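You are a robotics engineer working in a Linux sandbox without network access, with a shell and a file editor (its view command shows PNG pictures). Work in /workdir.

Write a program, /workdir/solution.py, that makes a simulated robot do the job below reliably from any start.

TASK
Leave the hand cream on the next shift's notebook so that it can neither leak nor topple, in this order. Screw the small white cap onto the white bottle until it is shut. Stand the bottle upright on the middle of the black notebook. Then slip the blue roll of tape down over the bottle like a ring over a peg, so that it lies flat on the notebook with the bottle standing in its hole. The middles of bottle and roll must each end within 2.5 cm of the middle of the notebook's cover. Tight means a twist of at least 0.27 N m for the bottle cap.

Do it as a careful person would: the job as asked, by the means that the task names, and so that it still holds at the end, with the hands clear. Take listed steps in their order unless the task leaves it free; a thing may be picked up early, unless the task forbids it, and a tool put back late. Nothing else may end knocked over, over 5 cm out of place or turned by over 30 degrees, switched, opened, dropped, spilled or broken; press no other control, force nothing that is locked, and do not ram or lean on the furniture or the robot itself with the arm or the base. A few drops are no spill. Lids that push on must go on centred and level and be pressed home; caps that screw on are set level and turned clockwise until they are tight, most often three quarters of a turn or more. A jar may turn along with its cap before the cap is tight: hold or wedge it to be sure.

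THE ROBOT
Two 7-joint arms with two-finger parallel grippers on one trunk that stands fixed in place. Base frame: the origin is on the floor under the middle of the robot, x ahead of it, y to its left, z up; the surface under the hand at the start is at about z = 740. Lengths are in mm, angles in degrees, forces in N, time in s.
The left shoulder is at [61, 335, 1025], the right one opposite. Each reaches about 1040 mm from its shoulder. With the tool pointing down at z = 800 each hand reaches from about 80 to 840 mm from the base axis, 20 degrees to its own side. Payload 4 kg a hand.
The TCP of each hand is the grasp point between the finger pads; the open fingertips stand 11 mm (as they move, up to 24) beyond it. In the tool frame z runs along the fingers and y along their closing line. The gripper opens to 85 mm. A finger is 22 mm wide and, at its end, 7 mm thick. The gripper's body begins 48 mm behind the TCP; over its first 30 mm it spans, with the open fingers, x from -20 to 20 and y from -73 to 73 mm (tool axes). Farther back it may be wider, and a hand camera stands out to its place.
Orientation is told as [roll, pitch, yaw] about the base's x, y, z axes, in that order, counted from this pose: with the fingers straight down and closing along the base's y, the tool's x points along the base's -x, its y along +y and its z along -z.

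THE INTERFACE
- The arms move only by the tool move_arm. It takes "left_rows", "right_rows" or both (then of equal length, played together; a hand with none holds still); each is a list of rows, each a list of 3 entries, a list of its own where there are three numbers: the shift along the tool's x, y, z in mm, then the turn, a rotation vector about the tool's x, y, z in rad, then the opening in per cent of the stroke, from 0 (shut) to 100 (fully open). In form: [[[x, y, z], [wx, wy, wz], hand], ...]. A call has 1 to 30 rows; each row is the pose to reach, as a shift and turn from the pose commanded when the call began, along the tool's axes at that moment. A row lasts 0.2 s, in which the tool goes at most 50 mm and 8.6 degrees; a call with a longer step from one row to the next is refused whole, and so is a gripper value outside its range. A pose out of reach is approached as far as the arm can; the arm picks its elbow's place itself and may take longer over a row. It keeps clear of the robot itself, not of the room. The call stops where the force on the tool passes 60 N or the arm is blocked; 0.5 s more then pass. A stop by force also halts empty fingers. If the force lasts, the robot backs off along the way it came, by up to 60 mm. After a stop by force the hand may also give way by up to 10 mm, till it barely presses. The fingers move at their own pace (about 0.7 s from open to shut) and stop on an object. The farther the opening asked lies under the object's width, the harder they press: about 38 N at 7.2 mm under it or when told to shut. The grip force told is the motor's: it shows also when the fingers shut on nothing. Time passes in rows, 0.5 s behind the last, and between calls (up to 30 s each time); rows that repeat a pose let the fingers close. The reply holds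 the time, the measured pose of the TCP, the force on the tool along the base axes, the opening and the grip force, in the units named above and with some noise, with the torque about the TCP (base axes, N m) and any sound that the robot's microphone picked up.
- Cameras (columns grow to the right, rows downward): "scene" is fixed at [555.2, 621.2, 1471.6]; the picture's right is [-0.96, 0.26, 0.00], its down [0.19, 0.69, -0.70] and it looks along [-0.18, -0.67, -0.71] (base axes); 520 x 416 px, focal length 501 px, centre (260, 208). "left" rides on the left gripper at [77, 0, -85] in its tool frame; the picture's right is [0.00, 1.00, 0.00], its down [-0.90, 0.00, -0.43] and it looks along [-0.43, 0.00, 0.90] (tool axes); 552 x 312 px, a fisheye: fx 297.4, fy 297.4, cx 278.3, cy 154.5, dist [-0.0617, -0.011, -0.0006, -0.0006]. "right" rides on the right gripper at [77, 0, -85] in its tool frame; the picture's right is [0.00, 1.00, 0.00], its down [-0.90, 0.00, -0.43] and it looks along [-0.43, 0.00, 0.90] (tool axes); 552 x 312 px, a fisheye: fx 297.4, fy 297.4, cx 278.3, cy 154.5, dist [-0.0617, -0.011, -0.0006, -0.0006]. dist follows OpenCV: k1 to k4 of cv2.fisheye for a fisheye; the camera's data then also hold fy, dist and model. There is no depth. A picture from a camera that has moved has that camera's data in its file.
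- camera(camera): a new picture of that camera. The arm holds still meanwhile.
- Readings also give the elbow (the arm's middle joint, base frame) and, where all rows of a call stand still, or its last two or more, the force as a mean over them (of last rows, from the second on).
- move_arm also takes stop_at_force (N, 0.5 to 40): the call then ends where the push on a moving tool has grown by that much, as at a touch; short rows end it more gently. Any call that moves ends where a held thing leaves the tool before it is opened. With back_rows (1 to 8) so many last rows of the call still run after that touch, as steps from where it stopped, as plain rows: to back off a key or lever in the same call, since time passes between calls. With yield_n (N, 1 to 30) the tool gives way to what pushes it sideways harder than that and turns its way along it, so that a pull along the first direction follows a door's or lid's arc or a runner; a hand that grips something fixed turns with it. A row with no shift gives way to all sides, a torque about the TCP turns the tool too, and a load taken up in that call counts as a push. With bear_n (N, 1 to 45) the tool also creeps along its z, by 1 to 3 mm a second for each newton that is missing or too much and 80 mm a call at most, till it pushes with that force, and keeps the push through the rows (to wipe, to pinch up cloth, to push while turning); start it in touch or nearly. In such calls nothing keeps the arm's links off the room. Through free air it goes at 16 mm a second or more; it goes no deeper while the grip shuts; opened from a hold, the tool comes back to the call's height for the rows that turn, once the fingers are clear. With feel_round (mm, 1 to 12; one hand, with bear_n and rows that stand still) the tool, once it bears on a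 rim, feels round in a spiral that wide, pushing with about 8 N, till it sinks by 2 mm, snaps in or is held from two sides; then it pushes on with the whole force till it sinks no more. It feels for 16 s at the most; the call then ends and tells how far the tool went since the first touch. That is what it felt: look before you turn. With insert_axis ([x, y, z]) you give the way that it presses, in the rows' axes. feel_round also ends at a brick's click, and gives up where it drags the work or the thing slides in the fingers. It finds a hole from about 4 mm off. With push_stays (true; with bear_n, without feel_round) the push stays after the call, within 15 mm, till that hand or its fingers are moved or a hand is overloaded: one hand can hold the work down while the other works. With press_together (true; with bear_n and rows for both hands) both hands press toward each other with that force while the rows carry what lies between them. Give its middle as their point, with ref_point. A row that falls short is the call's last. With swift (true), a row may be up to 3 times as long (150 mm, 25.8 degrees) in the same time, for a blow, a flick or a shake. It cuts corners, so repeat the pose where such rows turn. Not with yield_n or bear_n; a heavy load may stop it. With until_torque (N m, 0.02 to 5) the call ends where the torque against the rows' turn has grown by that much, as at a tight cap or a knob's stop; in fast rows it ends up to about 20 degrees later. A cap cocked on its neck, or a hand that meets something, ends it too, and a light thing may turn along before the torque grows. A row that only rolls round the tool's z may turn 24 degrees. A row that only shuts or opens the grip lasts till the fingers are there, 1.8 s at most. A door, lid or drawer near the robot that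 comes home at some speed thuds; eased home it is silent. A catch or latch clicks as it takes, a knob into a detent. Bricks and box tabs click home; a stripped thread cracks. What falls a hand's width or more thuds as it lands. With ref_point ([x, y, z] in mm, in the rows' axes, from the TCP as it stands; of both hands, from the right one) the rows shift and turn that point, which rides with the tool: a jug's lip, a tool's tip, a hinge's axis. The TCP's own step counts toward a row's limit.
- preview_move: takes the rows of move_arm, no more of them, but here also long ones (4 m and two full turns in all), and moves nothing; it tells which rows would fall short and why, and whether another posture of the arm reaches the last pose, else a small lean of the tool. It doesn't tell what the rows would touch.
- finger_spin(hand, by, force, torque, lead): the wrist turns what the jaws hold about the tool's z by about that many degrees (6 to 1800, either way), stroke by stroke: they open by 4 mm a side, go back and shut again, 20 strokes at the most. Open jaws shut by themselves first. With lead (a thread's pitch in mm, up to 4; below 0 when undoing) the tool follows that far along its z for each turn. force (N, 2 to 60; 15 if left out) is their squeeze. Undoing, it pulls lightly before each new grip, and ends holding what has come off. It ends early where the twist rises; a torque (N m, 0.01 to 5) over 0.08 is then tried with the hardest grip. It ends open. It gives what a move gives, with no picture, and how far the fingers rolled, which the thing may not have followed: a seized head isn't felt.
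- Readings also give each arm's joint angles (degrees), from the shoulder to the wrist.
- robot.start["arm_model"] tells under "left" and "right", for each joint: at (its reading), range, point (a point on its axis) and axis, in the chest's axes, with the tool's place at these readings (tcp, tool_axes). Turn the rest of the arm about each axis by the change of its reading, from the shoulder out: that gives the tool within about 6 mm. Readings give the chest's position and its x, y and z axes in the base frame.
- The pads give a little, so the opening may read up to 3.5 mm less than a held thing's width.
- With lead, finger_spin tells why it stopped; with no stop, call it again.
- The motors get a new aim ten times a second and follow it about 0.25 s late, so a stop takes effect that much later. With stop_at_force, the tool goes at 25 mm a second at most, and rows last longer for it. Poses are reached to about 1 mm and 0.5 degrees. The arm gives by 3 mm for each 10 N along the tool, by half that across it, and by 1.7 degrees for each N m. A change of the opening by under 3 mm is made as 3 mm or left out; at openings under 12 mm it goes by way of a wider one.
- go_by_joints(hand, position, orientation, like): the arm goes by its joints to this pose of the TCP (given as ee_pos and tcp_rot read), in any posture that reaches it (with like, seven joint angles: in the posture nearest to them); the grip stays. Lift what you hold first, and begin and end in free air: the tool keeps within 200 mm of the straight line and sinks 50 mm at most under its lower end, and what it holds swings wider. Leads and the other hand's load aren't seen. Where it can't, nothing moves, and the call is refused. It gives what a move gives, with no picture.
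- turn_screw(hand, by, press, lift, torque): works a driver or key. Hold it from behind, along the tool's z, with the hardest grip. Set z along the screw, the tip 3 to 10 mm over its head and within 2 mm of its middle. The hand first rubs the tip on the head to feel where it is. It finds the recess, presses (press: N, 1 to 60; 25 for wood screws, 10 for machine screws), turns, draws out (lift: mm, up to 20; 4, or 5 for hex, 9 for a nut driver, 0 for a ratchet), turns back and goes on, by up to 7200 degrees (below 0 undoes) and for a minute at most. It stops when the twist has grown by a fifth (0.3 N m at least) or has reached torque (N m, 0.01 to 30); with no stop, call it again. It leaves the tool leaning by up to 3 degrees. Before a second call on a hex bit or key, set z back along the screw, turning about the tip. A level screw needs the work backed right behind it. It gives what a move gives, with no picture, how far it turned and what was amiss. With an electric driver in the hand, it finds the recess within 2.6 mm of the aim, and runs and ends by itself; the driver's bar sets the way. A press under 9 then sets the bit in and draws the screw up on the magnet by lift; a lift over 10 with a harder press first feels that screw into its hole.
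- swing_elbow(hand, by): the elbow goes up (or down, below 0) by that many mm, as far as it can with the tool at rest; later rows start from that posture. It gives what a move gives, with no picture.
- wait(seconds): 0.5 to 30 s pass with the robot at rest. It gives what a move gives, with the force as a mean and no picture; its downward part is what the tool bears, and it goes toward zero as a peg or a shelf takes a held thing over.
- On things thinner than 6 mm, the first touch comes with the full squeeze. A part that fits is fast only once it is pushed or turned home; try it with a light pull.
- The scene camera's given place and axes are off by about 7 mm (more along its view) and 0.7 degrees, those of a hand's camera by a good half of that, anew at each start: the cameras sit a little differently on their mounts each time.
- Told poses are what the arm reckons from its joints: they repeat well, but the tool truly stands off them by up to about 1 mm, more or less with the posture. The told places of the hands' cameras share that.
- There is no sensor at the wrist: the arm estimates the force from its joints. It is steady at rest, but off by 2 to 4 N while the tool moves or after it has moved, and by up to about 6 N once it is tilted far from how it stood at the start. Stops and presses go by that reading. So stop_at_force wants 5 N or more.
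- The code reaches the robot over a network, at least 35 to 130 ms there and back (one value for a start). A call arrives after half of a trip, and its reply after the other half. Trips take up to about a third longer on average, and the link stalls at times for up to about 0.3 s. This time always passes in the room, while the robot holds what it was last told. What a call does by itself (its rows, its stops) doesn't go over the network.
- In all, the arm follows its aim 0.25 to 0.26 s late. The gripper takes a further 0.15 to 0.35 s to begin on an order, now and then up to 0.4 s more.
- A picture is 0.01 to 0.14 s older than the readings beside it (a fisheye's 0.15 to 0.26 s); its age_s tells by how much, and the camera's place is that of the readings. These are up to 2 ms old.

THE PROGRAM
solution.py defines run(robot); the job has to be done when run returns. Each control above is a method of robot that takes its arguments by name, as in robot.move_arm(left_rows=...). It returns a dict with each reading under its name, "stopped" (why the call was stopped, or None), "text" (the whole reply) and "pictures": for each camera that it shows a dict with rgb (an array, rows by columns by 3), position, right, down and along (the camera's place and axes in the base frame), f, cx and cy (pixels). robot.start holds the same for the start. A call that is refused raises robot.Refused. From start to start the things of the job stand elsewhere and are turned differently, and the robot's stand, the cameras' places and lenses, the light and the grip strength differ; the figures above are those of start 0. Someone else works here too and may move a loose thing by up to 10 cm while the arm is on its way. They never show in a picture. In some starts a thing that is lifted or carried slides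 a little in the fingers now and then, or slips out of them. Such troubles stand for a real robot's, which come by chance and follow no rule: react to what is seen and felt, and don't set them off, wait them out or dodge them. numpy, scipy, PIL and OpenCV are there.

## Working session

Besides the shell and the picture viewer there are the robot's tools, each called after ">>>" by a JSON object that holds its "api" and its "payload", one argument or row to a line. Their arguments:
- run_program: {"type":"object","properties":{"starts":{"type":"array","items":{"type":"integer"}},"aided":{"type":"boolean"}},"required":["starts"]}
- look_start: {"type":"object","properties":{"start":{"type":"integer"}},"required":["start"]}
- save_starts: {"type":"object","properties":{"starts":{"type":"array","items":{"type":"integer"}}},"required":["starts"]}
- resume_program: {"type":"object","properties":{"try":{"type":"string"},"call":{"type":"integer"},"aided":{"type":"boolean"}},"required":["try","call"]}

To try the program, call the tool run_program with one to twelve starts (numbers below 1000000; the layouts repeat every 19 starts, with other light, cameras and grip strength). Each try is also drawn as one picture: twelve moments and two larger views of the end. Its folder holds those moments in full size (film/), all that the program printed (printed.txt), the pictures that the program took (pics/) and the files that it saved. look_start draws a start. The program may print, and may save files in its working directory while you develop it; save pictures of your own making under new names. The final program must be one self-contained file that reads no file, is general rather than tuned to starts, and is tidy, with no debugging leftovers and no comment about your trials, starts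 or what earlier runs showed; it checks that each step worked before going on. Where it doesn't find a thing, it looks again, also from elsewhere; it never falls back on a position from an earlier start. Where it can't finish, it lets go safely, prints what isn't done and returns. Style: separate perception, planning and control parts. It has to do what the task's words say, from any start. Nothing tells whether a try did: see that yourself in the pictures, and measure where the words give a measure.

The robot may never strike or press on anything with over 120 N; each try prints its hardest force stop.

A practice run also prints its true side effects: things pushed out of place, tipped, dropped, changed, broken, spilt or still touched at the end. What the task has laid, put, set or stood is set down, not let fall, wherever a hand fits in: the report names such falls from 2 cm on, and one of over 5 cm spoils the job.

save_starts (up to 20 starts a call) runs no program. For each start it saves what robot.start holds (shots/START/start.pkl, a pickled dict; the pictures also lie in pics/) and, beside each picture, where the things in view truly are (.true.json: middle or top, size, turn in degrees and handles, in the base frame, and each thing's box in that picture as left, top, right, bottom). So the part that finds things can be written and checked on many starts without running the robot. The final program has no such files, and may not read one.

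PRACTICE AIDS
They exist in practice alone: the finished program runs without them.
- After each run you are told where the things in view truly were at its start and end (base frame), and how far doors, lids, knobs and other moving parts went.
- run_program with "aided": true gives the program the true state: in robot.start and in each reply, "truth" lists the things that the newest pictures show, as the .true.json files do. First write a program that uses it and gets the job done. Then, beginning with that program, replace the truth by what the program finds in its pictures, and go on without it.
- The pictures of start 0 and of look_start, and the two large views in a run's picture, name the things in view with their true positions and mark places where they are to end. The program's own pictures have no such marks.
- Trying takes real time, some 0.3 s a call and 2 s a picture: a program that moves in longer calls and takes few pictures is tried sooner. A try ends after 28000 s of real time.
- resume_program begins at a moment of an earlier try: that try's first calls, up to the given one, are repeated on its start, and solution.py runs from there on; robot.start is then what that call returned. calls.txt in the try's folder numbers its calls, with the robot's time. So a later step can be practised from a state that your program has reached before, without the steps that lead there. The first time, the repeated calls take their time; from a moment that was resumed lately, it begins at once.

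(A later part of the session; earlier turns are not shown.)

```bash
cd /workdir/dev; cat src/1_see.py
```

```text
# ----------------------------------------------------------------------------------
# Perception
# ----------------------------------------------------------------------------------

LENS_ANGLE = math.radians(59.0)     # the picture is black beyond this
LEAST_SCORE, LEAST_SUPPORT = 0.62, 0.45
AROUND = np.array([heading(angle) for angle in np.arange(0.0, 360.0, 6.0)])


def ramp(values, zero, one):
    return np.clip((values - zero) / (one - zero), 0.0, 1.0)


def grid(xs, ys, step):
    x, y = np.meshgrid(np.arange(*xs, step), np.arange(*ys, step), indexing="ij")
    return np.stack([x, y, np.full_like(x, TABLE_Z)], axis=-1)


class Camera:
    """A fisheye camera; `mount` is the shift and the turn by which it is off its told pose."""

    def __init__(self, picture, mount):
        told = np.array([picture["right"], picture["down"], picture["along"]], float).T
        self.eye = np.array(picture["position"]) + told @ mount[:3]
        self.axes = told @ Rotation.from_rotvec(mount[3:], degrees=True).as_matrix()
        self.focal = np.array([picture["f"], picture["fy"]])
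        self.centre = np.array([picture["cx"], picture["cy"]])
        self.angles = np.linspace(0.0, 1.3, 261)
        self.spreads = self.angles * np.polyval([*picture["dist"][::-1], 1.0], self.angles ** 2)

    def pixels(self, points):
        local = (points - self.eye) @ self.axes
        aside = np.linalg.norm(local[..., :2], axis=-1) + 1e-9
        spread = np.interp(np.arctan2(aside, local[..., 2]), self.angles, self.spreads)
        return self.centre + self.focal * local[..., :2] * (spread / aside)[..., None]

    def rays(self, pixels):
        flat = (pixels - self.centre) / self.focal
        spread = np.linalg.norm(flat, axis=-1, keepdims=True) + 1e-9
        angle = np.interp(spread, self.spreads, self.angles)
        return np.concatenate([flat / spread * np.sin(angle), np.cos(angle)], axis=-1) @ self.axes.T

    def points_at(self, pixels, z):
        rays = self.rays(pixels)
        return self.eye + rays * ((z - self.eye[2]) / rays[..., 2])[..., None]


class View:
    """A picture, sorted into colours; `blockers` are balls that may hide things in it."""

    def __init__(self, picture, mount, blockers):
        self.picture, self.camera = picture, Camera(picture, mount)
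        rgb = cv2.GaussianBlur(picture["rgb"].astype(np.float32), (0, 0), 0.6)
        self.free_depth = self.depth_of(blockers, rgb.shape[:2])
        soft = cv2.GaussianBlur(rgb, (0, 0), 1.0)
        warmth = (soft[..., 0] - soft[..., 2]) / (soft.sum(axis=2) + 15.0)
        woody = (warmth > 0.08) & (warmth < 0.25) & (self.free_depth > 0.0)
        if woody.mean() < 0.02:
            raise Setback("the picture does not show the table")
        wood, wood_warmth = np.median(rgb[woody], axis=0), np.median(warmth[woody])
        blue = ramp(warmth, -0.06, -0.2)
        plain = ramp(wood_warmth - warmth, 0.035, 0.095) * (1.0 - blue)
        reds, blues = rgb[..., 0] / wood[0], rgb[..., 2] / wood[2]
        self.maps = {"blue": blue, "plain": plain,
                     "white": plain * ramp(blues, 1.2, 1.7), "light": blues / 1.5,
                     "pale": plain * ramp(blues, 0.85, 1.3),
                     "black": plain * ramp(reds, 1.0, 0.7), "dark": 2.0 * ramp(reds, 1.0, 0.0)}

    def depth_of(self, balls, shape):
        """For each pixel, how far its ray goes before it meets a ball."""
        rays = self.camera.rays(np.indices(shape)[::-1].transpose(1, 2, 0)).astype(np.float32)
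        depth = np.where(rays @ self.camera.axes[:, 2] > math.cos(LENS_ANGLE), 1e4, 0.0)
        for *centre, radius in balls:
            toward = np.array(centre) - self.camera.eye
            tangent = toward @ toward - radius ** 2
            if tangent > 0.0:
                along = rays @ toward.astype(np.float32)
                met = along > math.sqrt(tangent)
                depth[met] = np.minimum(depth[met], along[met] - np.sqrt(along[met] ** 2 - tangent))
        return depth

    def sample(self, name, points):
        """The named map's values at these points, NaN where they are not in sight."""
        where = np.moveaxis(self.camera.pixels(points), -1, 0)[::-1]
        values = map_coordinates(self.maps[name], where, order=1, cval=np.nan)
        free = map_coordinates(self.free_depth, where, order=0, cval=0.0)
        return np.where(np.linalg.norm(points - self.camera.eye, axis=-1) < free, values, np.nan)

    def edges(self, name, points, outward, width):
        """How far outward of each point the map falls off most steeply, and by how much."""
        offsets = np.linspace(-width, width, 33)
        values = self.sample(name, points[:, None] + offsets[:, None] * outward[:, None])
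        fall = np.maximum(values[:, :-1] - values[:, 1:], 0.0)
        middles = (offsets[:-1] + offsets[1:]) / 2.0
        peak = middles[fall.argmax(axis=1)]
        near = (np.abs(middles - peak[:, None]) < 0.35 * width) * fall
        sharp = near ** 2 + 1e-12
        return sharp @ middles / sharp.sum(axis=1), near.sum(axis=1)


@dataclass(frozen=True)
class Shape:
    """How a thing looks; `corners` are the (height, radius) of an upright round one.

    Its `colour` is judged `band` to either side of its outline.  It is measured by the
    edges of `edge_map` from the height `crisp_from` up, as lower ones may lie in shade.
    """
    colour: str
    edge_map: str
    band: float
    corners: tuple = ()
    crisp_from: float = 0.0
    turns = (0.0,)

    def core(self, feet):
        """For each foot, points that must show the thing's colour."""
        return feet[:, None] + np.array([0.25, 0.5])[:, None] * self.corners[-1][0] * UP

    def outline(self, eye, feet, _turn):
        """For each foot, points of the outline as seen from the eye; and their normals."""
        heights, radii = np.array(self.corners).T
        aside = (feet - eye) @ AROUND.T
        below = eye[2] - feet[:, 2, None] - heights
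        corner = ((aside[:, :, None] + radii) / below[:, None]).argmax(axis=2)[..., None]
        return feet[:, None] + radii[corner] * AROUND + heights[corner] * UP, AROUND


class Mouth(Shape):
    """The open bottle from close by, where the dark hole within its rim counts too."""

    def outline(self, eye, feet, turn):
        points, normals = super().outline(eye, feet, turn)
        rim = feet[:, None] + MOUTH_RADIUS * AROUND + NECK_HEIGHT * UP
        return np.concatenate([points, rim], axis=1), np.r_[normals, -AROUND]


class Ring(Shape):
    def core(self, feet):
        return feet[:, None] + (ROLL_RADIUS - 7.0) * AROUND[::5] + ROLL_HEIGHT * UP


class Cover(Shape):
    turns = tuple(np.arange(0.0, 180.0, 6.0))

    def core(self, feet):
        return feet[:, None] + 0.42 * BOOK_SIZE[0] * AROUND[::5] + BOOK_HEIGHT * UP

    def outline(self, _eye, feet, turn):
        points, normals = [], []
        for side in range(4):
            out, along = heading(turn + 90.0 * side), heading(turn + 90.0 * side + 90.0)
            depth, length = np.roll(BOOK_SIZE, side) / 2.0
            points += [depth * out + share * length * along for share in np.linspace(-0.85, 0.85, 12)]
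            normals += [out] * 12
        return feet[:, None] + np.array(points) + BOOK_HEIGHT * UP, np.array(normals)


BODY = ((1.5, BOTTLE_RADIUS), (BODY_HEIGHT, BOTTLE_RADIUS))
OPEN_BOTTLE = (*BODY, (NECK_HEIGHT, NECK_RADIUS))
SHAPES = {
    "cap": Shape("white", "light", 5.0, ((0.0, CAP_RADIUS), (CAP_HEIGHT, CAP_RADIUS)), CAP_HEIGHT),
    "bottle": Shape("pale", "light", 5.0, OPEN_BOTTLE),
    "mouth": Mouth("pale", "light", 2.0, OPEN_BOTTLE, NECK_HEIGHT),
    "capped bottle": Shape("pale", "light", 5.0, (*BODY, (CAPPED_HEIGHT, CAP_RADIUS))),
    "roll": Ring("blue", "blue", 7.0, ((0.0, ROLL_RADIUS), (ROLL_HEIGHT, ROLL_RADIUS))),
    "notebook": Cover("black", "dark", 14.0),
}


@dataclass
class Sighting:
    foot: np.ndarray
    turn: float
    score: float    # the share of the outline that has the thing's colour on its inside alone
    support: float  # the share of its crisp part that lies on an edge


def outline_scores(view, shape, feet, turn, least_seen=0.75):
    points, normals = shape.outline(view.camera.eye, feet, turn)
    inside = view.sample(shape.colour, points - shape.band * normals)
    outside = view.sample(shape.colour, points + shape.band * normals)
    contrast = inside * (1.0 - outside)
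    seen = np.isfinite(contrast).sum(axis=1)
    return np.nansum(contrast, axis=1) / np.maximum(seen, least_seen * len(normals))


def crisp_edges(view, shape, foot, turn, width):
    """Points and normals of the outline, how far outward its edges lie, and their strength."""
    (points,), normals = shape.outline(view.camera.eye, foot[None], turn)
    offsets, falls = view.edges(shape.edge_map, points, normals, width)
    crisp = np.isfinite(falls) & (points[:, 2] > foot[2] + shape.crisp_from - 0.1)
    return points[crisp], normals[crisp], offsets[crisp], falls[crisp]


def refine(view, shape, foot, turn=0.0, least_seen=0.75):
    """Shifts and turns the outline onto the edges that lie near it."""
    foot = np.array(foot, float)
    for width in shape.band * np.array([1.3, 1.0, 0.7, 0.7]):
        points, normals, offsets, falls = crisp_edges(view, shape, foot, turn, width)
        levers = np.cross(points - foot, normals)[:, 2] / 100.0
        rates = np.c_[normals[:, :2], levers, np.ones(len(normals))]
        trust, step = ramp(falls, 0.08, 0.3), np.zeros(4)
        for _ in range(6):
            weights = trust / (1.0 + ((offsets - rates @ step) / (0.2 * width)) ** 2)
            weighted = rates.T * weights
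            step = np.linalg.solve(weighted @ rates + np.diag([0.1, 0.1, 0.1, 4.0]), weighted @ offsets)
        foot[:2] += step[:2]
        turn += math.degrees(step[2] / 100.0)
    score = outline_scores(view, shape, foot[None], turn, least_seen)[0]
    return Sighting(foot, turn, float(score), float(weights.sum() / max(len(weights), 12)))


def shape_of(name, scene):
    return SHAPES["capped bottle" if name == "bottle" and scene.cap_on else name]


def find(view, name, scene):
    """Where on the table the thing is, or None if the view does not show it."""
    shape = shape_of(name, scene)
    feet = grid((scene.near_edge, scene.wall), SEARCH_Y, 0.7 * shape.band).reshape(-1, 3)
    if name != "notebook":
        feet[:, 2] = scene.surface(feet)
    filled = view.sample(shape.colour, shape.core(feet))
    seen = np.maximum(np.isfinite(filled).sum(axis=1), 0.6 * filled.shape[1])
    feet = feet[np.nansum(filled, axis=1) > 0.45 * seen]
    if len(feet) == 0:
        return None
    scores = np.array([outline_scores(view, shape, feet, turn) for turn in shape.turns])
    turn, place = np.unravel_index(scores.argmax(), scores.shape)
    sighting = refine(view, shape, feet[place], shape.turns[turn])
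    return sighting if sighting.score >= LEAST_SCORE and sighting.support >= LEAST_SUPPORT else None


def has_stayed(view, name, scene, tolerance):
    """Whether the thing, of which a hand may hide much, is still where the scene has it."""
    place, turn = scene.places[name], scene.book_turn if name == "notebook" else 0.0
    sighting = refine(view, shape_of(name, scene), place, turn, least_seen=0.4)
    return sighting.score >= 0.5 and distance(sighting.foot, place) <= tolerance


def track(view, name, foot, reach):
    """The exact foot of a thing that is within `reach` of this one, or None."""
    shape = SHAPES[name]
    shifts = np.linspace(-reach, reach, 2 * math.ceil(reach / shape.band / 1.5) + 1)
    sighting = max((refine(view, shape, foot + [x, y, 0.0]) for x in shifts for y in shifts),
                   key=lambda sighting: sighting.support)
    if DEBUG: print('track', name, (sighting.foot - foot).round(1), round(sighting.support, 2))
    found = sighting.support >= LEAST_SUPPORT and distance(sighting.foot, foot) <= 1.5 * reach
    return sighting.foot if found else None


def table_edges(view):
    """The x of the table's near and far edge; None for one that is not in sight."""
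    points = grid(SEARCH_X, SEARCH_Y, 4.0)
    plain = view.sample("plain", points)
    seen = np.isfinite(plain).sum(axis=1)
    wood = np.nansum(1.0 - plain, axis=1)
    wooden = np.flatnonzero(wood > np.maximum(0.3 * seen, 8.0))
    if len(wooden) < 20:
        return None, None
    run = max(np.split(wooden, np.flatnonzero(np.diff(wooden) > 8) + 1), key=len)
    return tuple(float(points[edge, 0, 0]) if 0 <= past < len(seen) and seen[past] > 25 else None
                 for edge, past in ((run[0], run[0] - 5), (run[-1], run[-1] + 5)))


def fit_mount(views, feet):
    """A camera's mount, from its views of the cap; None if the cap did not lie still."""
    samples = []
    for view, foot in zip(views, feet):
        points, normals, offsets, falls = crisp_edges(view, SHAPES["cap"], foot, 0.0, 2.5)
        found = (points + offsets[:, None] * normals)[falls > 0.2]
        samples.append((view.picture, view.camera.pixels(found), found[:, 2]))

    def misfits(unknowns):
        mount, middle, radius = unknowns[:6], unknowns[6:8], unknowns[8]
        rims = np.concatenate([Camera(picture, mount).points_at(pixels, z) for picture, pixels, z in samples])
        likely = np.r_[mount[:3] / 3.0, mount[3:] / 0.3, (radius - CAP_RADIUS) / 0.3]
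        return np.r_[np.linalg.norm(rims[:, :2] - middle, axis=1) - radius, 0.6 * likely]

    first = np.r_[np.zeros(6), np.mean(feet, axis=0)[:2], CAP_RADIUS]
    fit = least_squares(misfits, least_squares(misfits, first).x, loss="soft_l1", f_scale=0.5)
    if DEBUG: print('fit', fit.x[6:].round(2).tolist(), np.percentile(np.abs(fit.fun), [50, 85]).round(2).tolist())
    return fit.x[:6] if np.percentile(np.abs(fit.fun), 85) < 1.0 else None
```

```bash
cd /workdir/dev; cat src/2_plan.py
```

```text
# ----------------------------------------------------------------------------------
# Planning
# ----------------------------------------------------------------------------------

SIDE_DIP = 22.0         # flat enough for the capping hand, steep enough to clear the table
SIDE_GRIP_HEIGHT = 48.0
SIDE_GRIP_DEPTH = 8.0   # the bottle's axis lies this far beyond the TCP
SIDE_APPROACH = 95.0
ROLL_DIP = 45.0         # the lean keeps the hand's linkage off the bottle
ROLL_GRIP_HEIGHT = 27.5
ROLL_GRIP_AHEAD = 8.0   # the roll's middle, from the TCP: along the fingers' heading
ROLL_GRIP_ASIDE = 45.0  # and across it
ROLL_APPROACH = 70.0
ROLL_LIFT = CAPPED_HEIGHT + 22.0
ROLL_OFF_CENTRE = 7.0   # toward the finger in its hole, which so keeps off the bottle
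STROKE = (15.0, -45.0)  # the capping hand's azimuth, from the holding hand's, in one stroke
CAP_GRIP_HEIGHT = 26.2  # the fingertips stay just above the cap's lower edge
JOINT_MARGIN = 12.0
TRAVEL_FLOOR, TRAVEL_ROOM = TABLE_Z + 100.0, 25.0
CAMERA_PLACE = np.array([77.0, 0.0, -85.0])
THING_SIZES = {"cap": (CAP_RADIUS, CAP_HEIGHT), "bottle": (BOTTLE_RADIUS, CAPPED_HEIGHT),
               "roll": (ROLL_RADIUS, ROLL_HEIGHT)}


def hand_balls(gap):
    """Balls (x, y, z, radius in the tool frame) that cover a hand and its wrist."""
    half, back = gap / 2.0, fingertip_reach(gap) - 24.5
    balls = [(0, 0, -70, 24), (0, 0, -125, 42), (0, 0, -165, 44), (0, 0, -210, 46),
             (0, 0, -260, 48), (-42, 0, -97, 20), (-42, 0, -113, 20), (80, 0, -98, 28)]
    for side in (-1, 1):
        balls += [(0, side * (half + 4), 13 + back, 11), (0, side * (half + 5), back - 5, 12),
                  (0, side * (half + 13), back - 24, 17), (0, side * (half / 2 + 36), -45, 17),
                  (0, side * (half / 12 + 54), -66, 17), (0, side * 25, -82, 22),
                  (58, side * 30, -165, 28)]
    return np.array(balls, float)


def ball_gap(a, b):
    apart = np.linalg.norm(a[:, None, :3] - b[None, :, :3], axis=2)
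    return float((apart - a[:, None, 3] - b[None, :, 3]).min())


class Chain:
    """The kinematics of one arm."""

    DOWN_POSTURE = np.array([0.0, 40.0, -22.0, 90.0, 20.0, 60.0, 0.0])
    SIDE_POSTURE = np.array([0.0, 55.0, -18.0, 105.0, 70.0, -50.0, 0.0])
    SOLVED_JOINTS = [0, 1, 3, 4, 5, 6]

    def __init__(self, model, chest):
        self.zero = np.array(model["at"])
        self.points = np.array(model["point"]) + chest
        self.axes = np.array(model["axis"])
        self.axes /= np.linalg.norm(self.axes, axis=1, keepdims=True)
        self.tcp = np.array(model["tcp"]) + chest
        self.tool = np.array(model["tool_axes"]).T
        self.low, self.high = np.array(model["range"]).T

    def forward(self, joints):
        """The TCP, the tool's axes, and a point and the axis of each joint."""
        turns = Rotation.from_rotvec(self.axes * np.radians(joints - self.zero)[:, None])
        turn, shift, points, axes = np.eye(3), np.zeros(3), [], []
        for point, axis, own in zip(self.points, self.axes, turns.as_matrix()):
            points.append(turn @ point + shift)
            axes.append(turn @ axis)
            shift = shift + turn @ (point - own @ point)
            turn = turn @ own
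        return turn @ self.tcp + shift, turn @ self.tool, np.array(points), np.array(axes)

    def solve(self, pose, seed=None):
        """Elbow-up joint angles that reach the pose, or None."""
        if seed is None:
            seed = self.DOWN_POSTURE if pose.dip > 80.0 else self.SIDE_POSTURE
        joints, goal = np.array(seed, float), pose.axes
        for _ in range(40):
            tcp, tool, points, axes = self.forward(joints)
            error = np.r_[(pose.point - tcp) / 300.0,
                          Rotation.from_matrix(goal @ tool.T).as_rotvec()]
            if np.linalg.norm(error) < 2e-3:
                return (joints + 180.0) % 360.0 - 180.0
            rates = np.c_[np.cross(axes, tcp - points) / 300.0, axes][self.SOLVED_JOINTS]
            step = np.linalg.solve(rates @ rates.T + 2e-3 * np.eye(6), rates @ error)
            step[:-1] *= min(1.0, 0.4 / (np.abs(step[:-1]).max() + 1e-9))
            joints[self.SOLVED_JOINTS] += np.degrees(step)
        return None

    def margin(self, joints):
        """How far a posture is from the joints' ends, a straight elbow and a straight wrist."""
        if joints is None:
            return -math.inf
        ends = np.minimum(joints - self.low, self.high - joints).min()
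        return min(ends, joints[3] - 12.0, abs(joints[5]) - 8.0, 95.0 - joints[1])

    def allows(self, joints):
        return (joints is not None and 15.0 < joints[3] < 135.0
                and np.minimum(joints - self.low, self.high - joints).min() > 5.0)

    def balls(self, joints, gap):
        """Balls that cover the hand, followed by those that cover the arm."""
        tcp, tool, points, _ = self.forward(joints)
        hand = hand_balls(gap)
        hand[:, :3] = tcp + hand[:, :3] @ tool.T
        links = np.r_[np.linspace(points[5], points[3], 6), np.linspace(points[3], points[1], 7)]
        return np.r_[hand, np.c_[links, np.full(len(links), 55.0)]]


class Planner:
    """Chooses poses that the arms reach with ease, and ways that touch nothing."""

    def __init__(self, chains, scene):
        self.chains, self.scene = chains, scene
        self.random = np.random.default_rng(0)

    def clearance(self, balls, spare=(), other=None):
        """The least gap to the wall, the trunk, the other arm and the things not spared."""
        centres, radii = balls[:, :3], balls[:, 3]
        gaps = [(self.scene.wall - centres[:, 0] - radii).min(),
                (np.linalg.norm(centres[:, :2], axis=1) - 80.0 - radii).min()]
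        for name, place in self.scene.places.items():
            if name in spare:
                continue
            if name == "notebook":
                aside, height = self.scene.beyond_book(centres), BOOK_HEIGHT
            else:
                radius, height = THING_SIZES[name]
                aside = np.linalg.norm(centres[:, :2] - place[:2], axis=1) - radius
            above = centres[:, 2] - place[2] - height
            gaps.append((np.hypot(np.maximum(aside, 0.0), np.maximum(above, 0.0)) - radii).min())
        if other is not None:
            gaps.append(ball_gap(balls, other) - 10.0)
        return min(gaps)

    def ease(self, hand, poses, gap, spare=(), other=None):
        """A mark for a run of poses, from 0 (barely possible) to 1; below 0 they won't do."""
        chain, joints, mark = self.chains[hand], None, 1.0
        for pose in poses:
            last, joints = joints, chain.solve(pose, joints)
            if joints is None or (last is not None and np.abs(joints - last).max() > 120.0):
                return -math.inf
            room = self.clearance(chain.balls(joints, gap), spare, other)
            mark = min(mark, (chain.margin(joints) - JOINT_MARGIN) / 20.0, (room - 4.0) / 12.0)
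        return mark

    def route(self, hand, joints, goal, gap, spare, other):
        """Postures that lead to the goal, keeping off everything and high over the table."""
        chain = self.chains[hand]
        end = chain.solve(goal)
        if chain.margin(end) < 3.0:
            raise NoWay(f"the {hand} hand does not reach {goal.point.round()}")

        def room(posture):
            balls = chain.balls(posture, gap)
            lowest = (balls[:, 2] - balls[:, 3]).min()
            return np.array([self.clearance(balls, spare, other), lowest - TRAVEL_FLOOR])

        if room(end)[0] < 0.0:
            raise NoWay(f"the {hand} hand has no room at {goal.point.round()}")
        ends = [(posture, room(posture) - 3.0) for posture in (joints, end)]

        def clear(posture):
            needed = np.minimum(*(had + [0.3 * np.abs(posture - at)[:6].max(), 0.0] for at, had in ends))
            return (room(posture) >= np.minimum(needed, TRAVEL_ROOM)).all()

        for vias in self.detours(chain, joints, end):
            legs = list(zip([joints, *vias], [*vias, end]))
            if all(map(clear, vias)) and all(clear(posture) for leg in legs for posture in pieces(*leg, 5.0)):
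                return [posture for leg in legs for posture in pieces(*leg, 35.0)]
        raise NoWay(f"the {hand} hand has no clear way to {goal.point.round()}")

    def detours(self, chain, start, end):
        """Postures to go by: none, then ones above the ends, then ever farther random ones."""
        yield []
        poses = [pose_of(*chain.forward(posture)[:2]) for posture in (start, end)]
        for back, rise in ((0, 0), (0, 70), (0, 140), (100, 70), (100, 140)):
            top = max(pose.point[2] for pose in poses) + rise
            vias = [chain.solve(pose.at_height(top).shifted([-back, 0.0, 0.0]), seed)
                    for pose, seed in zip(poses, (start, end))]
            if all(chain.allows(via) for via in vias):
                yield vias
        for spread in np.linspace(4.0, 36.0, 900):
            shares = np.sort(self.random.uniform(0.0, 1.0, self.random.integers(1, 3)))
            vias = [start + share * (end - start) + self.random.normal(0.0, spread, 7) for share in shares]
            if all(chain.allows(via) for via in vias):
                yield vias

    def stations(self):
        """(hand, pose) for each look that a search of the table takes, the best ones first."""
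        x = self.scene.wall - 340.0
        for y, azimuth in ((-350, 90), (-520, 90), (-430, 130), (-400, 40), (-180, 90)):
            yield "right", Pose(np.array([x, y, 1000.0]), azimuth, 55.0)
        for y, azimuth in ((330, 80), (90, 60), (520, 90), (200, 110), (-40, 90), (200, 20), (330, 350)):
            yield "left", Pose(np.array([x, y, 1040.0]), azimuth)

    def parkings(self, other):
        """Poses in which the left hand can wait, clear of these balls."""
        for y in np.arange(200.0, 700.0, 90.0):
            pose = Pose(np.array([self.scene.wall - 340.0, y, 1020.0]), 80.0)
            if self.ease("left", [pose], 85.0, other=other) >= 1.0:
                yield pose

    def viewpoints(self, target, height, other):
        """Poses from which the left camera, about `height` over the target, has a free view of it."""
        for lean, rise in ((20, 0), (35, 0), (30, 80), (45, 0), (25, 160), (42, 100), (55, 0)):
            for azimuth in (80, 50, 110, 20, 140, 350):
                eye = target + (height + rise) * (UP + math.tan(math.radians(lean)) * heading(azimuth))
                camera = Pose(eye, azimuth, 70.0 + lean)
                pose = camera.shifted(-camera.axes @ CAMERA_PLACE)
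                sight = np.c_[np.linspace(eye, target, 12)[:-3], np.full(9, 10.0)]
                if ball_gap(sight, other) > 0.0 and self.ease("left", [pose], 85.0, other=other) > 0.4:
                    yield pose

    def mount_views(self, other):
        """Poses of the left hand over the cap, turned so as to show up its camera's mount."""
        poses = []
        for azimuth, aside in ((80, 0.0), (350, -30.0), (260, 35.0)):
            options = [Pose(self.scene.places["cap"] + rise * UP + aside * heading(azimuth + 90), azimuth + turn)
                       for rise in (110.0, 170.0) for turn in (0, 30, -30)]
            poses += [pose for pose in options if self.ease("left", [pose], 85.0, other=other) > 0.3][:1]
        return poses

    def sweep(self, poses):
        """Balls that cover the right arm in each of these poses."""
        chain = self.chains["right"]
        postures = [chain.solve(pose) for pose in poses]
        return [chain.balls(joints, 85.0) for joints in postures if joints is not None]

    def cap_grip(self, other):
        """How the left hand takes the cap, or None if it cannot."""
        point = self.scene.places["cap"] + CAP_GRIP_HEIGHT * UP
        options = []
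        for azimuth in range(-100, 181, 20):
            pose = Pose(point, azimuth)
            run = [pose.shifted(rise * UP) for rise in (0, 50, 110)]
            spare = ("cap", "notebook") if self.scene.beyond_book(point) <= 0.0 else ("cap",)
            mark = self.ease("left", run, 48.0, spare, other)
            options.append((mark, mark - abs(azimuth - 70) / 400.0, pose))
        return best(options)

    def side_grips(self, foot):
        """(mark, pose) for each way the right hand can hold a bottle standing there."""
        grips = []
        for azimuth in range(10, 141, 10):
            pose = side_grip(foot, azimuth)
            back = pose.drawn_back(SIDE_APPROACH)
            run = [pose, back, back.shifted(60.0 * UP)]
            grips.append((self.ease("right", run, 85.0, spare=("bottle",)), pose))
        return [(mark, pose) for mark, pose in grips if mark >= 0.0]

    def capping_ease(self, foot, hold):
        """A mark for how well the left hand can fetch the cap and screw it on there."""
        over = Pose(foot + 100.0 * UP, hold.azimuth)
        run = [over.turned(turn) for turn in np.linspace(*STROKE, 4)]
        mark = min(self.ease("left", run, 40.0, ("bottle",)),
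                   self.ease("left", [pose.shifted(60.0 * UP) for pose in run], 85.0, ("bottle",)))
        if mark < 0.0:
            return mark
        left, right = self.chains["left"], self.chains["right"]
        holder = right.balls(right.solve(hold), 2 * BOTTLE_RADIUS)
        links = len(hand_balls(0.0))
        mark = min(mark, ball_gap(left.balls(left.solve(over), 40.0), holder[links:]) / 40.0 - 1.0)
        moved = replace(self.scene, places={**self.scene.places, "bottle": foot})
        if mark >= 0.0 and "cap" in moved.places and Planner(self.chains, moved).cap_grip(holder) is None:
            return -1.0
        return mark

    def bottle_grip(self):
        """How the right hand takes the bottle: if possible so that it can be capped there."""
        foot = self.scene.places["bottle"]
        grips = sorted(self.side_grips(foot), key=lambda grip: abs(grip[1].azimuth - 75) / 200 - grip[0])
        if not grips:
            raise Setback("the right hand cannot take the bottle where it stands")
        if not self.scene.cap_tight:
            for _, pose in grips:
                if self.capping_ease(foot, pose) >= 0.0:
                    return pose
        return grips[0][1]

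    def capping_place(self, hold):
        """The nearest free place, and the hold there, at which the bottle can be capped."""
        here = self.scene.places["bottle"]
        spots = [np.array([x, y, TABLE_Z])
                 for x in self.scene.wall - np.arange(160.0, 481.0, 40.0)
                 for y in np.arange(0.0, 420.0, 40.0)]
        for foot in sorted(spots, key=lambda spot: distance(spot, here)):
            if not self.is_free(foot):
                continue
            for azimuth in (80, 60, 100):
                pose = side_grip(foot, azimuth)
                if (self.ease("right", [pose], 85.0, spare=("bottle",)) >= 0.5
                        and self.capping_ease(foot, pose) >= 0.3
                        and self.carry_ease(hold, pose, self.bottle_lift(here, foot)) >= -0.3):
                    return foot, pose
        raise Unfinished("there is no place at which both hands can work on the bottle")

    def is_free(self, foot):
        return self.scene.beyond_book(foot) > BOTTLE_RADIUS + 25.0 and all(
            distance(foot, self.scene.places[name]) > THING_SIZES[name][0] + BOTTLE_RADIUS + 50.0
            for name in ("cap", "roll") if name in self.scene.places)

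    def bottle_lift(self, start, end):
        """The height of the TCP at which the bottle passes over what lies on its way."""
        way = np.linspace(start, end, 30)
        top = max(start[2], end[2])
        for name, place in self.scene.places.items():
            if name == "notebook":
                near, height = self.scene.beyond_book(way).min(), BOOK_HEIGHT
            else:
                radius, height = THING_SIZES[name]
                near = np.linalg.norm(way[:, :2] - place[:2], axis=1).min() - radius
            if name != "bottle" and near < BOTTLE_RADIUS + 40.0:
                top = max(top, place[2] + height)
        return side_grip(at_height(end, top + 18.0), 0.0).point[2]

    def carry_ease(self, start, end, z):
        return self.ease("right", level_run(start, end, z), 2 * BOTTLE_RADIUS, ("bottle",))

    def bottle_placing(self, hold, foot):
        """How the right hand stands the bottle that it holds on this place."""
        lift = self.bottle_lift(self.scene.places["bottle"], foot)
        options = []
        for mark, pose in self.side_grips(foot):
            mark = min(mark, self.carry_ease(hold, pose, lift) + 0.3)
            options.append((mark, mark - abs(pose.azimuth - hold.azimuth) / 200.0, pose))
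        pose = best(options)
        if pose is None:
            raise Unfinished("the right hand cannot stand the bottle on the notebook")
        return pose

    def roll_holds(self, foot, side, spare):
        """(mark, pose) for each way the right hand can hold a roll lying there."""
        holds = []
        for azimuth in range(0, 151, 15):
            pose = roll_grip(foot, azimuth, side)
            run = [pose.drawn_back(ROLL_APPROACH), pose, pose.shifted(120.0 * UP)]
            holds.append((self.ease("right", run, 45.0, spare), pose))
        return [(mark, pose) for mark, pose in holds if mark >= 0.0]

    def roll_transfer(self):
        """The roll's side of the hand, the pose that takes it and the one that lays it down."""
        roll, bottle = self.scene.places["roll"], self.scene.places["bottle"]
        under = ("notebook",) if self.scene.beyond_book(roll) <= ROLL_RADIUS else ()
        options = []
        for side in (1, -1):
            takes = self.roll_holds(roll, side, ("roll", *under))
            lays = self.roll_holds(bottle, side, ("roll", "bottle", "notebook"))
            for take_mark, take in takes:
                for lay_mark, lay in lays:
                    mark = min(take_mark, lay_mark)
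                    turn = abs(take.azimuth - lay.azimuth) + abs(lay.azimuth - 80.0)
                    options.append((mark - turn / 300.0, side, take, lay))
        for _, side, take, lay in sorted(options, key=lambda option: -option[0]):
            run = level_run(take, lay, lay.point[2] + ROLL_LIFT)
            if self.ease("right", run, 20.0, ("roll", "bottle")) >= -0.3:
                return side, take, lay
        raise Setback("the right hand cannot bring the roll to the bottle")


def best(options):
    """The best liked of the (mark, liking, pose) options that will do, or None."""
    possible = [option for option in options if option[0] >= 0.0]
    return max(possible, key=lambda option: option[1])[2] if possible else None


def pieces(start, end, step):
    """A move by the joints, cut up so that no joint but the last turns by more than `step`."""
    turns = np.abs(end - start)
    count = math.ceil(max(turns[:6].max(), turns[6] / 3.5) / step)
    return np.linspace(start, end, count + 1)[1:] if turns.max() > 0.2 else []


def level_run(start, end, z):
    return [start.toward(end, share).at_height(z) for share in np.linspace(0.0, 1.0, 8)]


def pose_of(tcp, tool):
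    """The pose with level jaws that is nearest to these tool axes."""
    azimuth = math.degrees(math.atan2(tool[0, 1], -tool[1, 1]))
    dip = math.degrees(math.atan2(-tool[2, 2], tool[2, 0]))
    return Pose(np.array(tcp, float), azimuth, dip)


def side_grip(foot, azimuth):
    return Pose(foot + SIDE_GRIP_HEIGHT * UP, azimuth, SIDE_DIP).drawn_back(SIDE_GRIP_DEPTH)


def roll_grip(foot, azimuth, side):
    """The hold on a roll's wall with the roll to the left (1) or right (-1) of the hand."""
    offset = ROLL_GRIP_AHEAD * heading(azimuth) + side * ROLL_GRIP_ASIDE * heading(azimuth + 90.0)
    return Pose(foot - offset + ROLL_GRIP_HEIGHT * UP, azimuth, ROLL_DIP)
```

```bash
cd /workdir/dev; cat src/3_control.py
```

```text
# ----------------------------------------------------------------------------------
# Control
# ----------------------------------------------------------------------------------

FULL_OPENING = 85.0
ROW_TIME = 0.2
MOST_ROWS = 30
HELD_GAPS = {"cap": (26.0, 32.0), "bottle": (33.5, 40.0), "roll": (14.0, 25.0)}


@dataclass
class Load:
    """A thing in a hand: the pose in which it last stood, and the height it travels at."""
    name: str
    rest: Pose
    travel_z: float


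class Rig:
    """The robot's calls, and its newest readings."""

    def __init__(self, robot):
        self.robot = robot
        self.readings = dict(robot.start)

    def call(self, name, **arguments):
        try:
            reply = getattr(self.robot, name)(**arguments)
        except self.robot.Refused as refusal:
            raise Setback(f"{name} was refused: {refusal}") from refusal
        self.readings.update(reply)
        return reply


class Arm:
    """One arm.  Rows count from the commanded pose, so that pose is kept track of here."""

    def __init__(self, rig, hand, chain):
        self.rig, self.hand, self.chain = rig, hand, chain
        self.opening = FULL_OPENING
        self.load = None
        self.take_measured_pose()

    def reading(self, name):
        return np.array(self.rig.readings[f"{self.hand}_{name}"], float)

    @property
    def tcp(self):
        return self.reading("ee_pos")

    @property
    def axes(self):
        return tool_axes(self.reading("tcp_rot"))

    @property
    def joints(self):
        return self.reading("joint angles")

    @property
    def gap(self):
        return float(self.reading("finger_gap"))

    @property
    def pose(self):
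        return pose_of(self.aim_point, self.aim_axes)

    def balls(self):
        return self.chain.balls(self.joints, self.gap)

    def holds(self, name):
        """Whether the shut fingers have something as wide as this thing between them."""
        least, most = HELD_GAPS[name]
        return self.opening == 0.0 and least <= self.gap <= most

    def take_measured_pose(self):
        self.aim_point, self.aim_axes = self.tcp, self.axes

    def row(self, pose):
        shift = self.aim_axes.T @ (pose.point - self.aim_point)
        turn = Rotation.from_matrix(self.aim_axes.T @ pose.axes).as_rotvec()
        return [shift.tolist(), turn.tolist(), 100.0 * self.opening / FULL_OPENING]

    def still_row(self):
        return [[0.0] * 3, [0.0] * 3, 100.0 * self.opening / FULL_OPENING]

    def play(self, rows, **options):
        return self.rig.call("move_arm", **{f"{self.hand}_rows": rows}, **options)["stopped"]

    def follow(self, poses, **options):
        """Passes through the poses, one a row; returns why it was stopped, or None."""
        for first in range(0, len(poses), MOST_ROWS):
            part = poses[first:first + MOST_ROWS]
            stopped = self.play([self.row(pose) for pose in part], **options)
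            if stopped:
                self.take_measured_pose()
                return stopped
            self.aim_point, self.aim_axes = part[-1].point, part[-1].axes
        return None

    def line(self, goal, speed, turn_speed=28.0):
        """Poses along the straight line to the goal, starting and ending gently."""
        start = self.pose
        turn = Rotation.from_matrix(start.axes.T @ goal.axes).magnitude()
        duration = max(np.linalg.norm(goal.point - start.point) / speed, math.degrees(turn) / turn_speed)
        count = math.ceil(duration / ROW_TIME + 1e-6)
        steps = np.r_[0.4, np.ones(count), 0.4] if count > 2 else np.ones(count)
        return [start.toward(goal, share) for share in np.cumsum(steps) / steps.sum()]

    def glide(self, goal, speed=150.0):
        """Goes straight to the goal through free air."""
        if np.allclose(goal.point, self.aim_point, atol=0.3) and np.allclose(goal.axes, self.aim_axes, atol=0.01):
            return
        stopped = self.follow(self.line(goal, speed) + [goal])
        if stopped:
            raise Setback(f"the {self.hand} hand was {stopped}")
        if np.linalg.norm(self.tcp - goal.point) > 8.0:
            raise Setback(f"the {self.hand} hand fell short of {goal.point.round()}")

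    def touch(self, goal, force=6.0, speed=12.0):
        """Creeps toward the goal; tells whether it met something on the way."""
        start = self.pose
        if self.follow(self.line(goal, speed), stop_at_force=force) is None:
            return False
        way = goal.point - start.point
        self.aim_point = start.point + way * ((self.tcp - start.point) @ way) / (way @ way)
        self.aim_axes = start.axes
        return True

    def by_joints(self, postures):
        for posture in postures:
            point, axes = self.chain.forward(posture)[:2]
            angles = Rotation.from_matrix(axes @ FINGERS_DOWN).as_euler("xyz", degrees=True)
            reply = self.rig.call("go_by_joints", hand=self.hand, position=point.tolist(),
                                  orientation=angles.tolist(), like=posture.tolist())
            self.aim_point, self.aim_axes = point, axes
            if reply["stopped"]:
                self.take_measured_pose()
                raise Setback(f"the {self.hand} hand was {reply['stopped']}")

    def set_opening(self, opening):
        if opening != self.opening:
            self.opening = float(min(opening, FULL_OPENING))
            self.play([self.still_row()])

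    def feel_round(self):
        """Feels round on a rim until what the hand holds sinks over it."""
        self.play([self.still_row()] * 3, bear_n=8.0, feel_round=5.0)
        self.take_measured_pose()

    def twist(self, samples=1):
        """The clockwise torque, seen from above, that acts on what this hand holds."""
        moments = [self.reading("moment")[2]]
        for _ in range(samples - 1):
            self.rig.call("wait", seconds=0.5)
            moments.append(self.reading("moment")[2])
        return -float(np.mean(moments))
```

```bash
cd /workdir/dev; cat src/4_job.py
```

```text
# ----------------------------------------------------------------------------------
# The job
# ----------------------------------------------------------------------------------

SEEN_BY = {"left": ("notebook", "bottle", "cap", "roll"), "right": ("roll",)}
MOST_SETBACKS = 12
WALL_MARGIN = 10.0
CLEAR_Z = TABLE_Z + 160.0
SEAT_HEIGHT = NECK_HEIGHT - 7.3 + CAP_GRIP_HEIGHT   # of the TCP, as the threads meet
THREAD_PITCH = 3.0
FIRM_TWIST = 0.45


class Job:
    def __init__(self, robot):
        self.rig, self.scene = Rig(robot), Scene()
        chest = np.array(robot.start["chest position"])
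        chains = {hand: Chain(robot.start["arm_model"][hand], chest) for hand in SEEN_BY}
        self.planner = Planner(chains, self.scene)
        self.arms = {hand: Arm(self.rig, hand, chain) for hand, chain in chains.items()}
        self.left, self.right = self.arms["left"], self.arms["right"]
        self.mounts = {}

    def work(self):
        """Takes the steps in order; after a setback it starts again from what is then seen."""
        self.measure_table()
        for _ in range(MOST_SETBACKS):
            try:
                self.let_go()
                self.search()
                if "left" not in self.mounts:
                    self.calibrate()
                if not self.scene.cap_tight:
                    self.shut_bottle()
                    self.stand_bottle()
                elif not self.scene.bottle_placed():
                    self.stand_bottle()
                if not self.scene.roll_placed():
                    self.ring_bottle()
                return
            except Setback as setback:
                print(f"Trying again: {setback}.")
        raise Unfinished("there were too many setbacks")

    def undone(self):
        steps = {"the cap is not screwed tight": self.scene.cap_tight,
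                 "the bottle does not stand on the middle of the notebook": self.scene.bottle_placed(),
                 "the roll does not lie round the bottle": self.scene.roll_placed()}
        return [step for step, done in steps.items() if not done]

    # Looking

    def view(self, arm, picture=None):
        picture = picture or self.rig.call("camera", camera=arm.hand)["pictures"][arm.hand]
        blockers = np.r_[self.left.balls(), self.right.balls()]
        return View(picture, self.mounts.get(arm.hand, np.zeros(6)), blockers)

    def loose_things(self, arm):
        """The things on the table that this hand's camera can tell."""
        held = [each.load.name for each in self.arms.values() if each.load]
        return [name for name in SEEN_BY[arm.hand]
                if name not in held and not (name == "cap" and self.scene.cap_on)]

    def look(self, arm, *wanted):
        """Measures the wanted things and notes others that have moved; names those it found."""
        view, found = self.view(arm), set()
        for name in self.loose_things(arm):
            sighting = find(view, name, self.scene)
            if sighting is None:
                continue
            known = self.scene.places.get(name)
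            news = known is None or (sighting.score > 0.85 and distance(known, sighting.foot) > 15.0)
            if name in wanted or news:
                self.scene.note(name, sighting.foot, sighting.turn)
                found.add(name)
        return found

    def lose(self, name):
        self.scene.places.pop(name, None)
        return Setback(f"the {name} is not where it was")

    def measure(self, arm, name, tolerance):
        """The thing's exact place, which must be about where it was taken to be."""
        known = self.scene.places[name]
        if name not in self.look(arm, name):
            raise self.lose(name)
        if distance(known, self.scene.places[name]) > tolerance:
            raise Setback(f"the {name} has moved")
        return self.scene.places[name]

    def confirm(self, *names):
        """Makes sure with the left camera that these things have not moved."""
        view = self.view(self.left)
        for name in names:
            if not has_stayed(view, name, self.scene, 12.0 if name == "notebook" else 7.0):
                raise self.lose(name)

    def watch(self, target, height, right_poses=(), skip=0):
        """Brings the left camera over the target, out of the way of these right-hand poses."""
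        other = np.concatenate([self.right.balls(), *self.planner.sweep(right_poses)])
        poses = islice(self.planner.viewpoints(target, height, other), skip, skip + 5)
        if not any(self.try_travel(self.left, pose) for pose in poses):
            raise Setback(f"the left hand has no view of {target.round()}")

    def inspect(self, *names):
        """Measures things that lie together from above, and from other sides if need be."""
        missing = set(names)
        for skip in (0, 2, 3):
            first = self.scene.places[names[0]]
            self.watch(first + 20.0 * UP, 300.0 if "notebook" in names else 230.0, skip=skip)
            missing -= self.look(self.left, *missing)
            if not missing:
                return
        raise self.lose(missing.pop())

    def measure_table(self):
        """Finds the wall behind the table before either hand goes anywhere."""
        pictures = self.rig.robot.start["pictures"]
        walls = [table_edges(self.view(arm, pictures[hand]))[1] for hand, arm in self.arms.items()]
        safe = max(self.left.tcp[0], self.right.tcp[0]) + 200.0
        self.scene.wall = min((wall for wall in walls if wall), default=safe) - WALL_MARGIN

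    def search(self):
        """Looks over the table, from one station after another, for the things not known."""
        for hand, pose in self.planner.stations():
            arm = self.arms[hand]
            if any(name not in self.scene.places for name in self.loose_things(arm)):
                if self.try_travel(arm, pose):
                    self.look(arm)
        missing = [name for name in self.loose_things(self.left) if name not in self.scene.places]
        if missing:
            raise Unfinished(f"the {' and the '.join(missing)} could not be found")

    def calibrate(self):
        """Finds how the left camera sits on its hand, by looking at the cap from all round."""
        views, feet = [], []
        self.inspect("cap")
        for pose in self.planner.mount_views(self.right.balls()):
            self.travel(self.left, pose)
            views.append(self.view(self.left))
            feet.append(track(views[-1], "cap", self.scene.places["cap"], 14.0))
            if feet[-1] is None:
                raise self.lose("cap")
        mount = fit_mount(views, feet) if len(views) > 1 else None
        if mount is None:
            raise Setback("the views of the cap do not agree")
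        self.mounts["left"] = mount

    # Moving and gripping

    def travel(self, arm, goal):
        other = (self.right if arm is self.left else self.left).balls()
        spare = [arm.load.name] if arm.load else []
        arm.by_joints(self.planner.route(arm.hand, arm.joints, goal, arm.gap, spare, other))

    def try_travel(self, arm, goal):
        try:
            self.travel(arm, goal)
        except NoWay:
            return False
        return True

    def make_way(self, right_poses):
        """Takes the left hand aside if it is near these poses of the right one."""
        sweep = np.concatenate([self.right.balls(), *self.planner.sweep(right_poses)])
        if ball_gap(self.left.balls(), sweep) < 15.0 and not any(
                self.try_travel(self.left, pose) for pose in self.planner.parkings(sweep)):
            raise Setback("the left hand cannot get out of the way")

    def withdraw(self):
        """Takes the right hand back to its own side of the table."""
        rests = (pose for hand, pose in self.planner.stations() if hand == "right")
        if not any(self.try_travel(self.right, pose) for pose in rests):
            raise Setback("the right hand cannot withdraw")

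    def grip(self, arm, name, travel_z):
        arm.set_opening(0.0)
        if not arm.holds(name):
            raise self.lose(name)
        arm.load = Load(name, arm.pose, travel_z)

    def check_hold(self, arm):
        if not arm.holds(arm.load.name):
            raise Setback(f"the {arm.load.name} has slipped out of the fingers")

    def carry(self, arm, goal):
        """Lifts what the hand holds to its travelling height and takes it over the goal."""
        z = arm.load.travel_z
        if arm is self.right:
            self.make_way(level_run(arm.pose, goal, z))
        arm.glide(arm.pose.at_height(z), 60.0)
        self.check_hold(arm)
        if arm is self.right:
            arm.glide(goal.at_height(z), 90.0)
        else:
            self.travel(arm, goal.at_height(z))
        self.check_hold(arm)

    def set_down(self, arm, rest):
        """Lowers what the hand holds until it is felt to stand."""
        name = arm.load.name
        if arm.touch(rest.shifted(10.0 * UP), speed=25.0) and arm.holds(name):
            if arm.tcp[2] > rest.point[2] + 25.0:
                raise Setback(f"the {name} met something on its way down")
        elif arm.holds(name) and not arm.touch(rest.shifted(-12.0 * UP)):
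            raise Setback(f"the {name} found nothing to stand on")
        self.check_hold(arm)
        arm.load.rest = arm.pose

    def release(self, arm):
        """Opens the hand, draws it back along its fingers and raises it."""
        if arm.opening == 0.0:
            arm.set_opening(arm.gap + (7.0 if arm.holds("roll") else 25.0))
        arm.load = None
        rise = max(self.scene.surface(arm.tcp) + 82.0 - arm.tcp[2], 0.0)
        back = arm.pose.drawn_back(rise / math.sin(math.radians(arm.pose.dip)))
        clear = back.at_height(max(back.point[2], CLEAR_Z))
        if arm is self.right:
            self.make_way([back, clear])
        arm.glide(back, 50.0)
        arm.glide(clear)
        if arm is self.left:
            arm.set_opening(FULL_OPENING)

    def let_go(self):
        """Puts back whatever the hands hold, and takes them clear of the table."""
        for arm in self.arms.values():
            load = arm.load
            if load and arm.holds(load.name) and np.linalg.norm(arm.tcp - load.rest.point) > 4.0:
                self.carry(arm, load.rest)
                self.set_down(arm, load.rest)
            elif load and not arm.holds(load.name):
                self.lose(load.name)
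            self.release(arm)

    # Shutting the bottle

    def hold_bottle(self):
        """The right hand takes the bottle from the side while the left camera watches."""
        self.withdraw()
        self.inspect("bottle")
        foot, grip = self.scene.places["bottle"], self.planner.bottle_grip()
        back = grip.drawn_back(SIDE_APPROACH)
        hover = back.shifted(60.0 * UP)
        self.watch(foot + 40.0 * UP, 250.0, [hover, grip])
        self.travel(self.right, hover)
        self.right.set_opening(FULL_OPENING)
        for pose, speed in ((back, 120.0), (grip.drawn_back(45.0), 80.0), (grip, 50.0)):
            self.confirm("bottle")
            self.right.glide(pose, speed)
        self.grip(self.right, "bottle", grip.point[2])

    def carry_bottle(self, foot, hold):
        self.right.load.travel_z = self.planner.bottle_lift(self.scene.places["bottle"], foot)
        self.carry(self.right, hold)

    def shut_bottle(self):
        self.hold_bottle()
        if self.planner.capping_ease(self.scene.places["bottle"], self.right.pose) < 0.0:
            foot, hold = self.planner.capping_place(self.right.pose)
            self.carry_bottle(foot, hold)
            self.set_down(self.right, hold)
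            self.scene.note("bottle", foot)
        seat = self.find_seat()
        if not self.scene.cap_on:
            self.fetch_cap()
            self.seat_cap(seat)
        self.screw_cap(seat)

    def find_seat(self):
        """The left hand's pose on the held bottle's axis, at the start of a stroke."""
        foot, azimuth = self.scene.places["bottle"], self.right.pose.azimuth
        self.travel(self.left, Pose(foot + (NECK_HEIGHT + 65.0) * UP, azimuth))
        if self.scene.cap_on:
            axis = track(self.view(self.left), "cap", foot + (CAPPED_HEIGHT + 1.0 - CAP_HEIGHT) * UP, 8.0)
        else:
            axis = track(self.view(self.left), "mouth", foot, 8.0)
        if axis is None:
            raise self.lose("bottle")
        self.scene.note("bottle", at_height(axis, foot[2]))
        return Pose(at_height(axis, foot[2] + SEAT_HEIGHT), azimuth + STROKE[0])

    def fetch_cap(self):
        left, grip = self.left, self.planner.cap_grip(self.right.balls())
        if grip is None:
            raise Setback("the left hand cannot take the cap where it lies")
        hover = grip.shifted(110.0 * UP)
        self.travel(left, hover)
        left.set_opening(52.0)
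        for rise, tolerance in ((35.0, 20.0), (8.0, 6.0)):
            grip = replace(grip, point=self.measure(left, "cap", tolerance) + CAP_GRIP_HEIGHT * UP)
            left.glide(grip.shifted(max(rise, 22.0) * UP), 100.0)
        if left.touch(grip, force=8.0, speed=25.0) and left.tcp[2] > grip.point[2] + 3.0:
            raise self.lose("cap")
        self.grip(left, "cap", hover.point[2])

    def seat_cap(self, seat):
        """Sets the cap level on the neck, allowing for where it lies in the fingers."""
        left = self.left
        self.carry(left, seat)
        expected = left.tcp - CAP_GRIP_HEIGHT * UP
        held = track(self.view(left), "cap", expected, 7.0)
        if held is None:
            raise Setback("the cap has shifted in the fingers")
        ahead = heading(seat.azimuth)
        aim = seat.shifted(-((held - expected) @ ahead) * ahead)
        left.glide(aim.shifted(16.0 * UP), 50.0)
        touched = left.touch(aim.shifted(-7.0 * UP), force=7.0)
        if touched and left.tcp[2] > seat.point[2] + 4.0:
            left.feel_round()
        self.check_hold(left)
        if not touched or left.tcp[2] > seat.point[2] + 4.0:
            raise Setback("the cap did not go over the neck")
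        left.set_opening(38.0)
        left.load, self.scene.cap_on = None, True
        del self.scene.places["cap"]

    def screw_cap(self, seat):
        """Turns the cap stroke by stroke until the holding hand feels a firm twist."""
        left, right, turned = self.left, self.right, 0.0

        def pose(stroke):
            return seat.turned(-stroke).shifted(-turned / 360.0 * THREAD_PITCH * UP)

        while turned < 720.0:
            left.set_opening(38.0)
            left.glide(pose(0.0), 60.0)
            left.set_opening(0.0)
            if not left.holds("cap"):
                self.scene.cap_on = False
                raise self.lose("cap")
            idle, twist, stroke = right.twist(4), 0.0, 0.0
            while stroke < STROKE[0] - STROKE[1]:
                step = 5.0 if twist > 0.15 else 15.0
                stroke, turned = stroke + step, turned + step
                left.glide(pose(stroke))
                twist = right.twist() - idle
                if twist > 0.15:
                    twist = right.twist(4) - idle
                if DEBUG: print("twist", turned, round(twist, 2))
                if twist >= FIRM_TWIST:
                    self.scene.cap_tight = True
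                    self.release(left)
                    return
        raise Unfinished("the cap does not come tight")

    # Standing it on the notebook, and ringing it

    def stand_bottle(self):
        right = self.right
        if right.load is None:
            self.hold_bottle()
        middle = self.scene.places["notebook"] + BOOK_HEIGHT * UP
        hold = self.planner.bottle_placing(right.pose, middle)
        self.carry_bottle(middle, hold)
        self.watch(middle + 30.0 * UP, 260.0, [hold.drawn_back(SIDE_APPROACH).at_height(CLEAR_Z)])
        middle = self.measure(self.left, "notebook", 25.0) + BOOK_HEIGHT * UP
        hold = side_grip(middle, hold.azimuth)
        self.carry(right, hold)
        self.set_down(right, hold)
        self.scene.note("bottle", middle)
        self.release(right)
        self.withdraw()
        self.inspect("notebook", "bottle")
        if not self.scene.bottle_placed():
            raise Setback("the bottle is off the middle of the notebook")

    def fetch_roll(self, side, take, travel_z):
        """Takes the roll by its wall; returns where the right camera sees it in the hand."""
        right = self.right
        self.travel(right, take.shifted(120.0 * UP))
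        right.set_opening(45.0)
        for standoff, tolerance in ((ROLL_APPROACH, 20.0), (25.0, 8.0)):
            take = roll_grip(self.measure(right, "roll", tolerance), take.azimuth, side)
            right.glide(take.drawn_back(max(standoff, 50.0)), 100.0)
        if right.touch(take, force=8.0, speed=25.0) and right.tcp[2] > take.point[2] + 4.0:
            raise self.lose("roll")
        self.grip(right, "roll", travel_z)
        return self.roll_in_hand(side)

    def roll_in_hand(self, side):
        """How far the held roll is seen to lie from where the grip should put it (tool axes)."""
        pose = self.right.pose
        expected = pose.point - roll_grip(np.zeros(3), pose.azimuth, side).point
        held = track(self.view(self.right), "roll", expected, 14.0)
        if held is None:
            raise Setback("the roll has shifted in the fingers")
        return (held - expected) @ pose.axes

    def ring_bottle(self):
        right, foot = self.right, self.scene.places["bottle"]
        side, take, lay = self.planner.roll_transfer()
        lay = lay.shifted(-side * ROLL_OFF_CENTRE * heading(lay.azimuth + 90.0))
        z = lay.point[2] + ROLL_LIFT
        self.watch(foot + 20.0 * UP, 280.0, [*level_run(take, lay, z), lay])
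        at_first = self.fetch_roll(side, take, z)
        self.carry(right, lay)
        lay = lay.shifted(lay.axes @ (at_first - self.roll_in_hand(side)))
        right.glide(lay.at_height(z))
        self.confirm("notebook", "bottle")
        self.set_down(right, lay)
        self.scene.note("roll", foot)
        self.release(right)
        self.withdraw()
        self.inspect("notebook", "bottle", "roll")
        if self.undone():
            raise Setback(" and ".join(self.undone()))


def run(robot):
    job = Job(robot)
    try:
        job.work()
    except (Unfinished, Setback) as trouble:
        print(f"Stopping: {trouble}.")
        try:
            job.let_go()
        except Setback as setback:
            print(f"The hands are not clear: {setback}.")
        print(f"Not done: {'; '.join(job.undone()) or 'the last check'}.")
    else:
        print(f"Done: the cap is tight, the bottle stands {job.scene.apart('bottle', 'notebook'):.0f} mm "
              f"and the roll lies {job.scene.apart('roll', 'notebook'):.0f} mm from the notebook's middle.")
```

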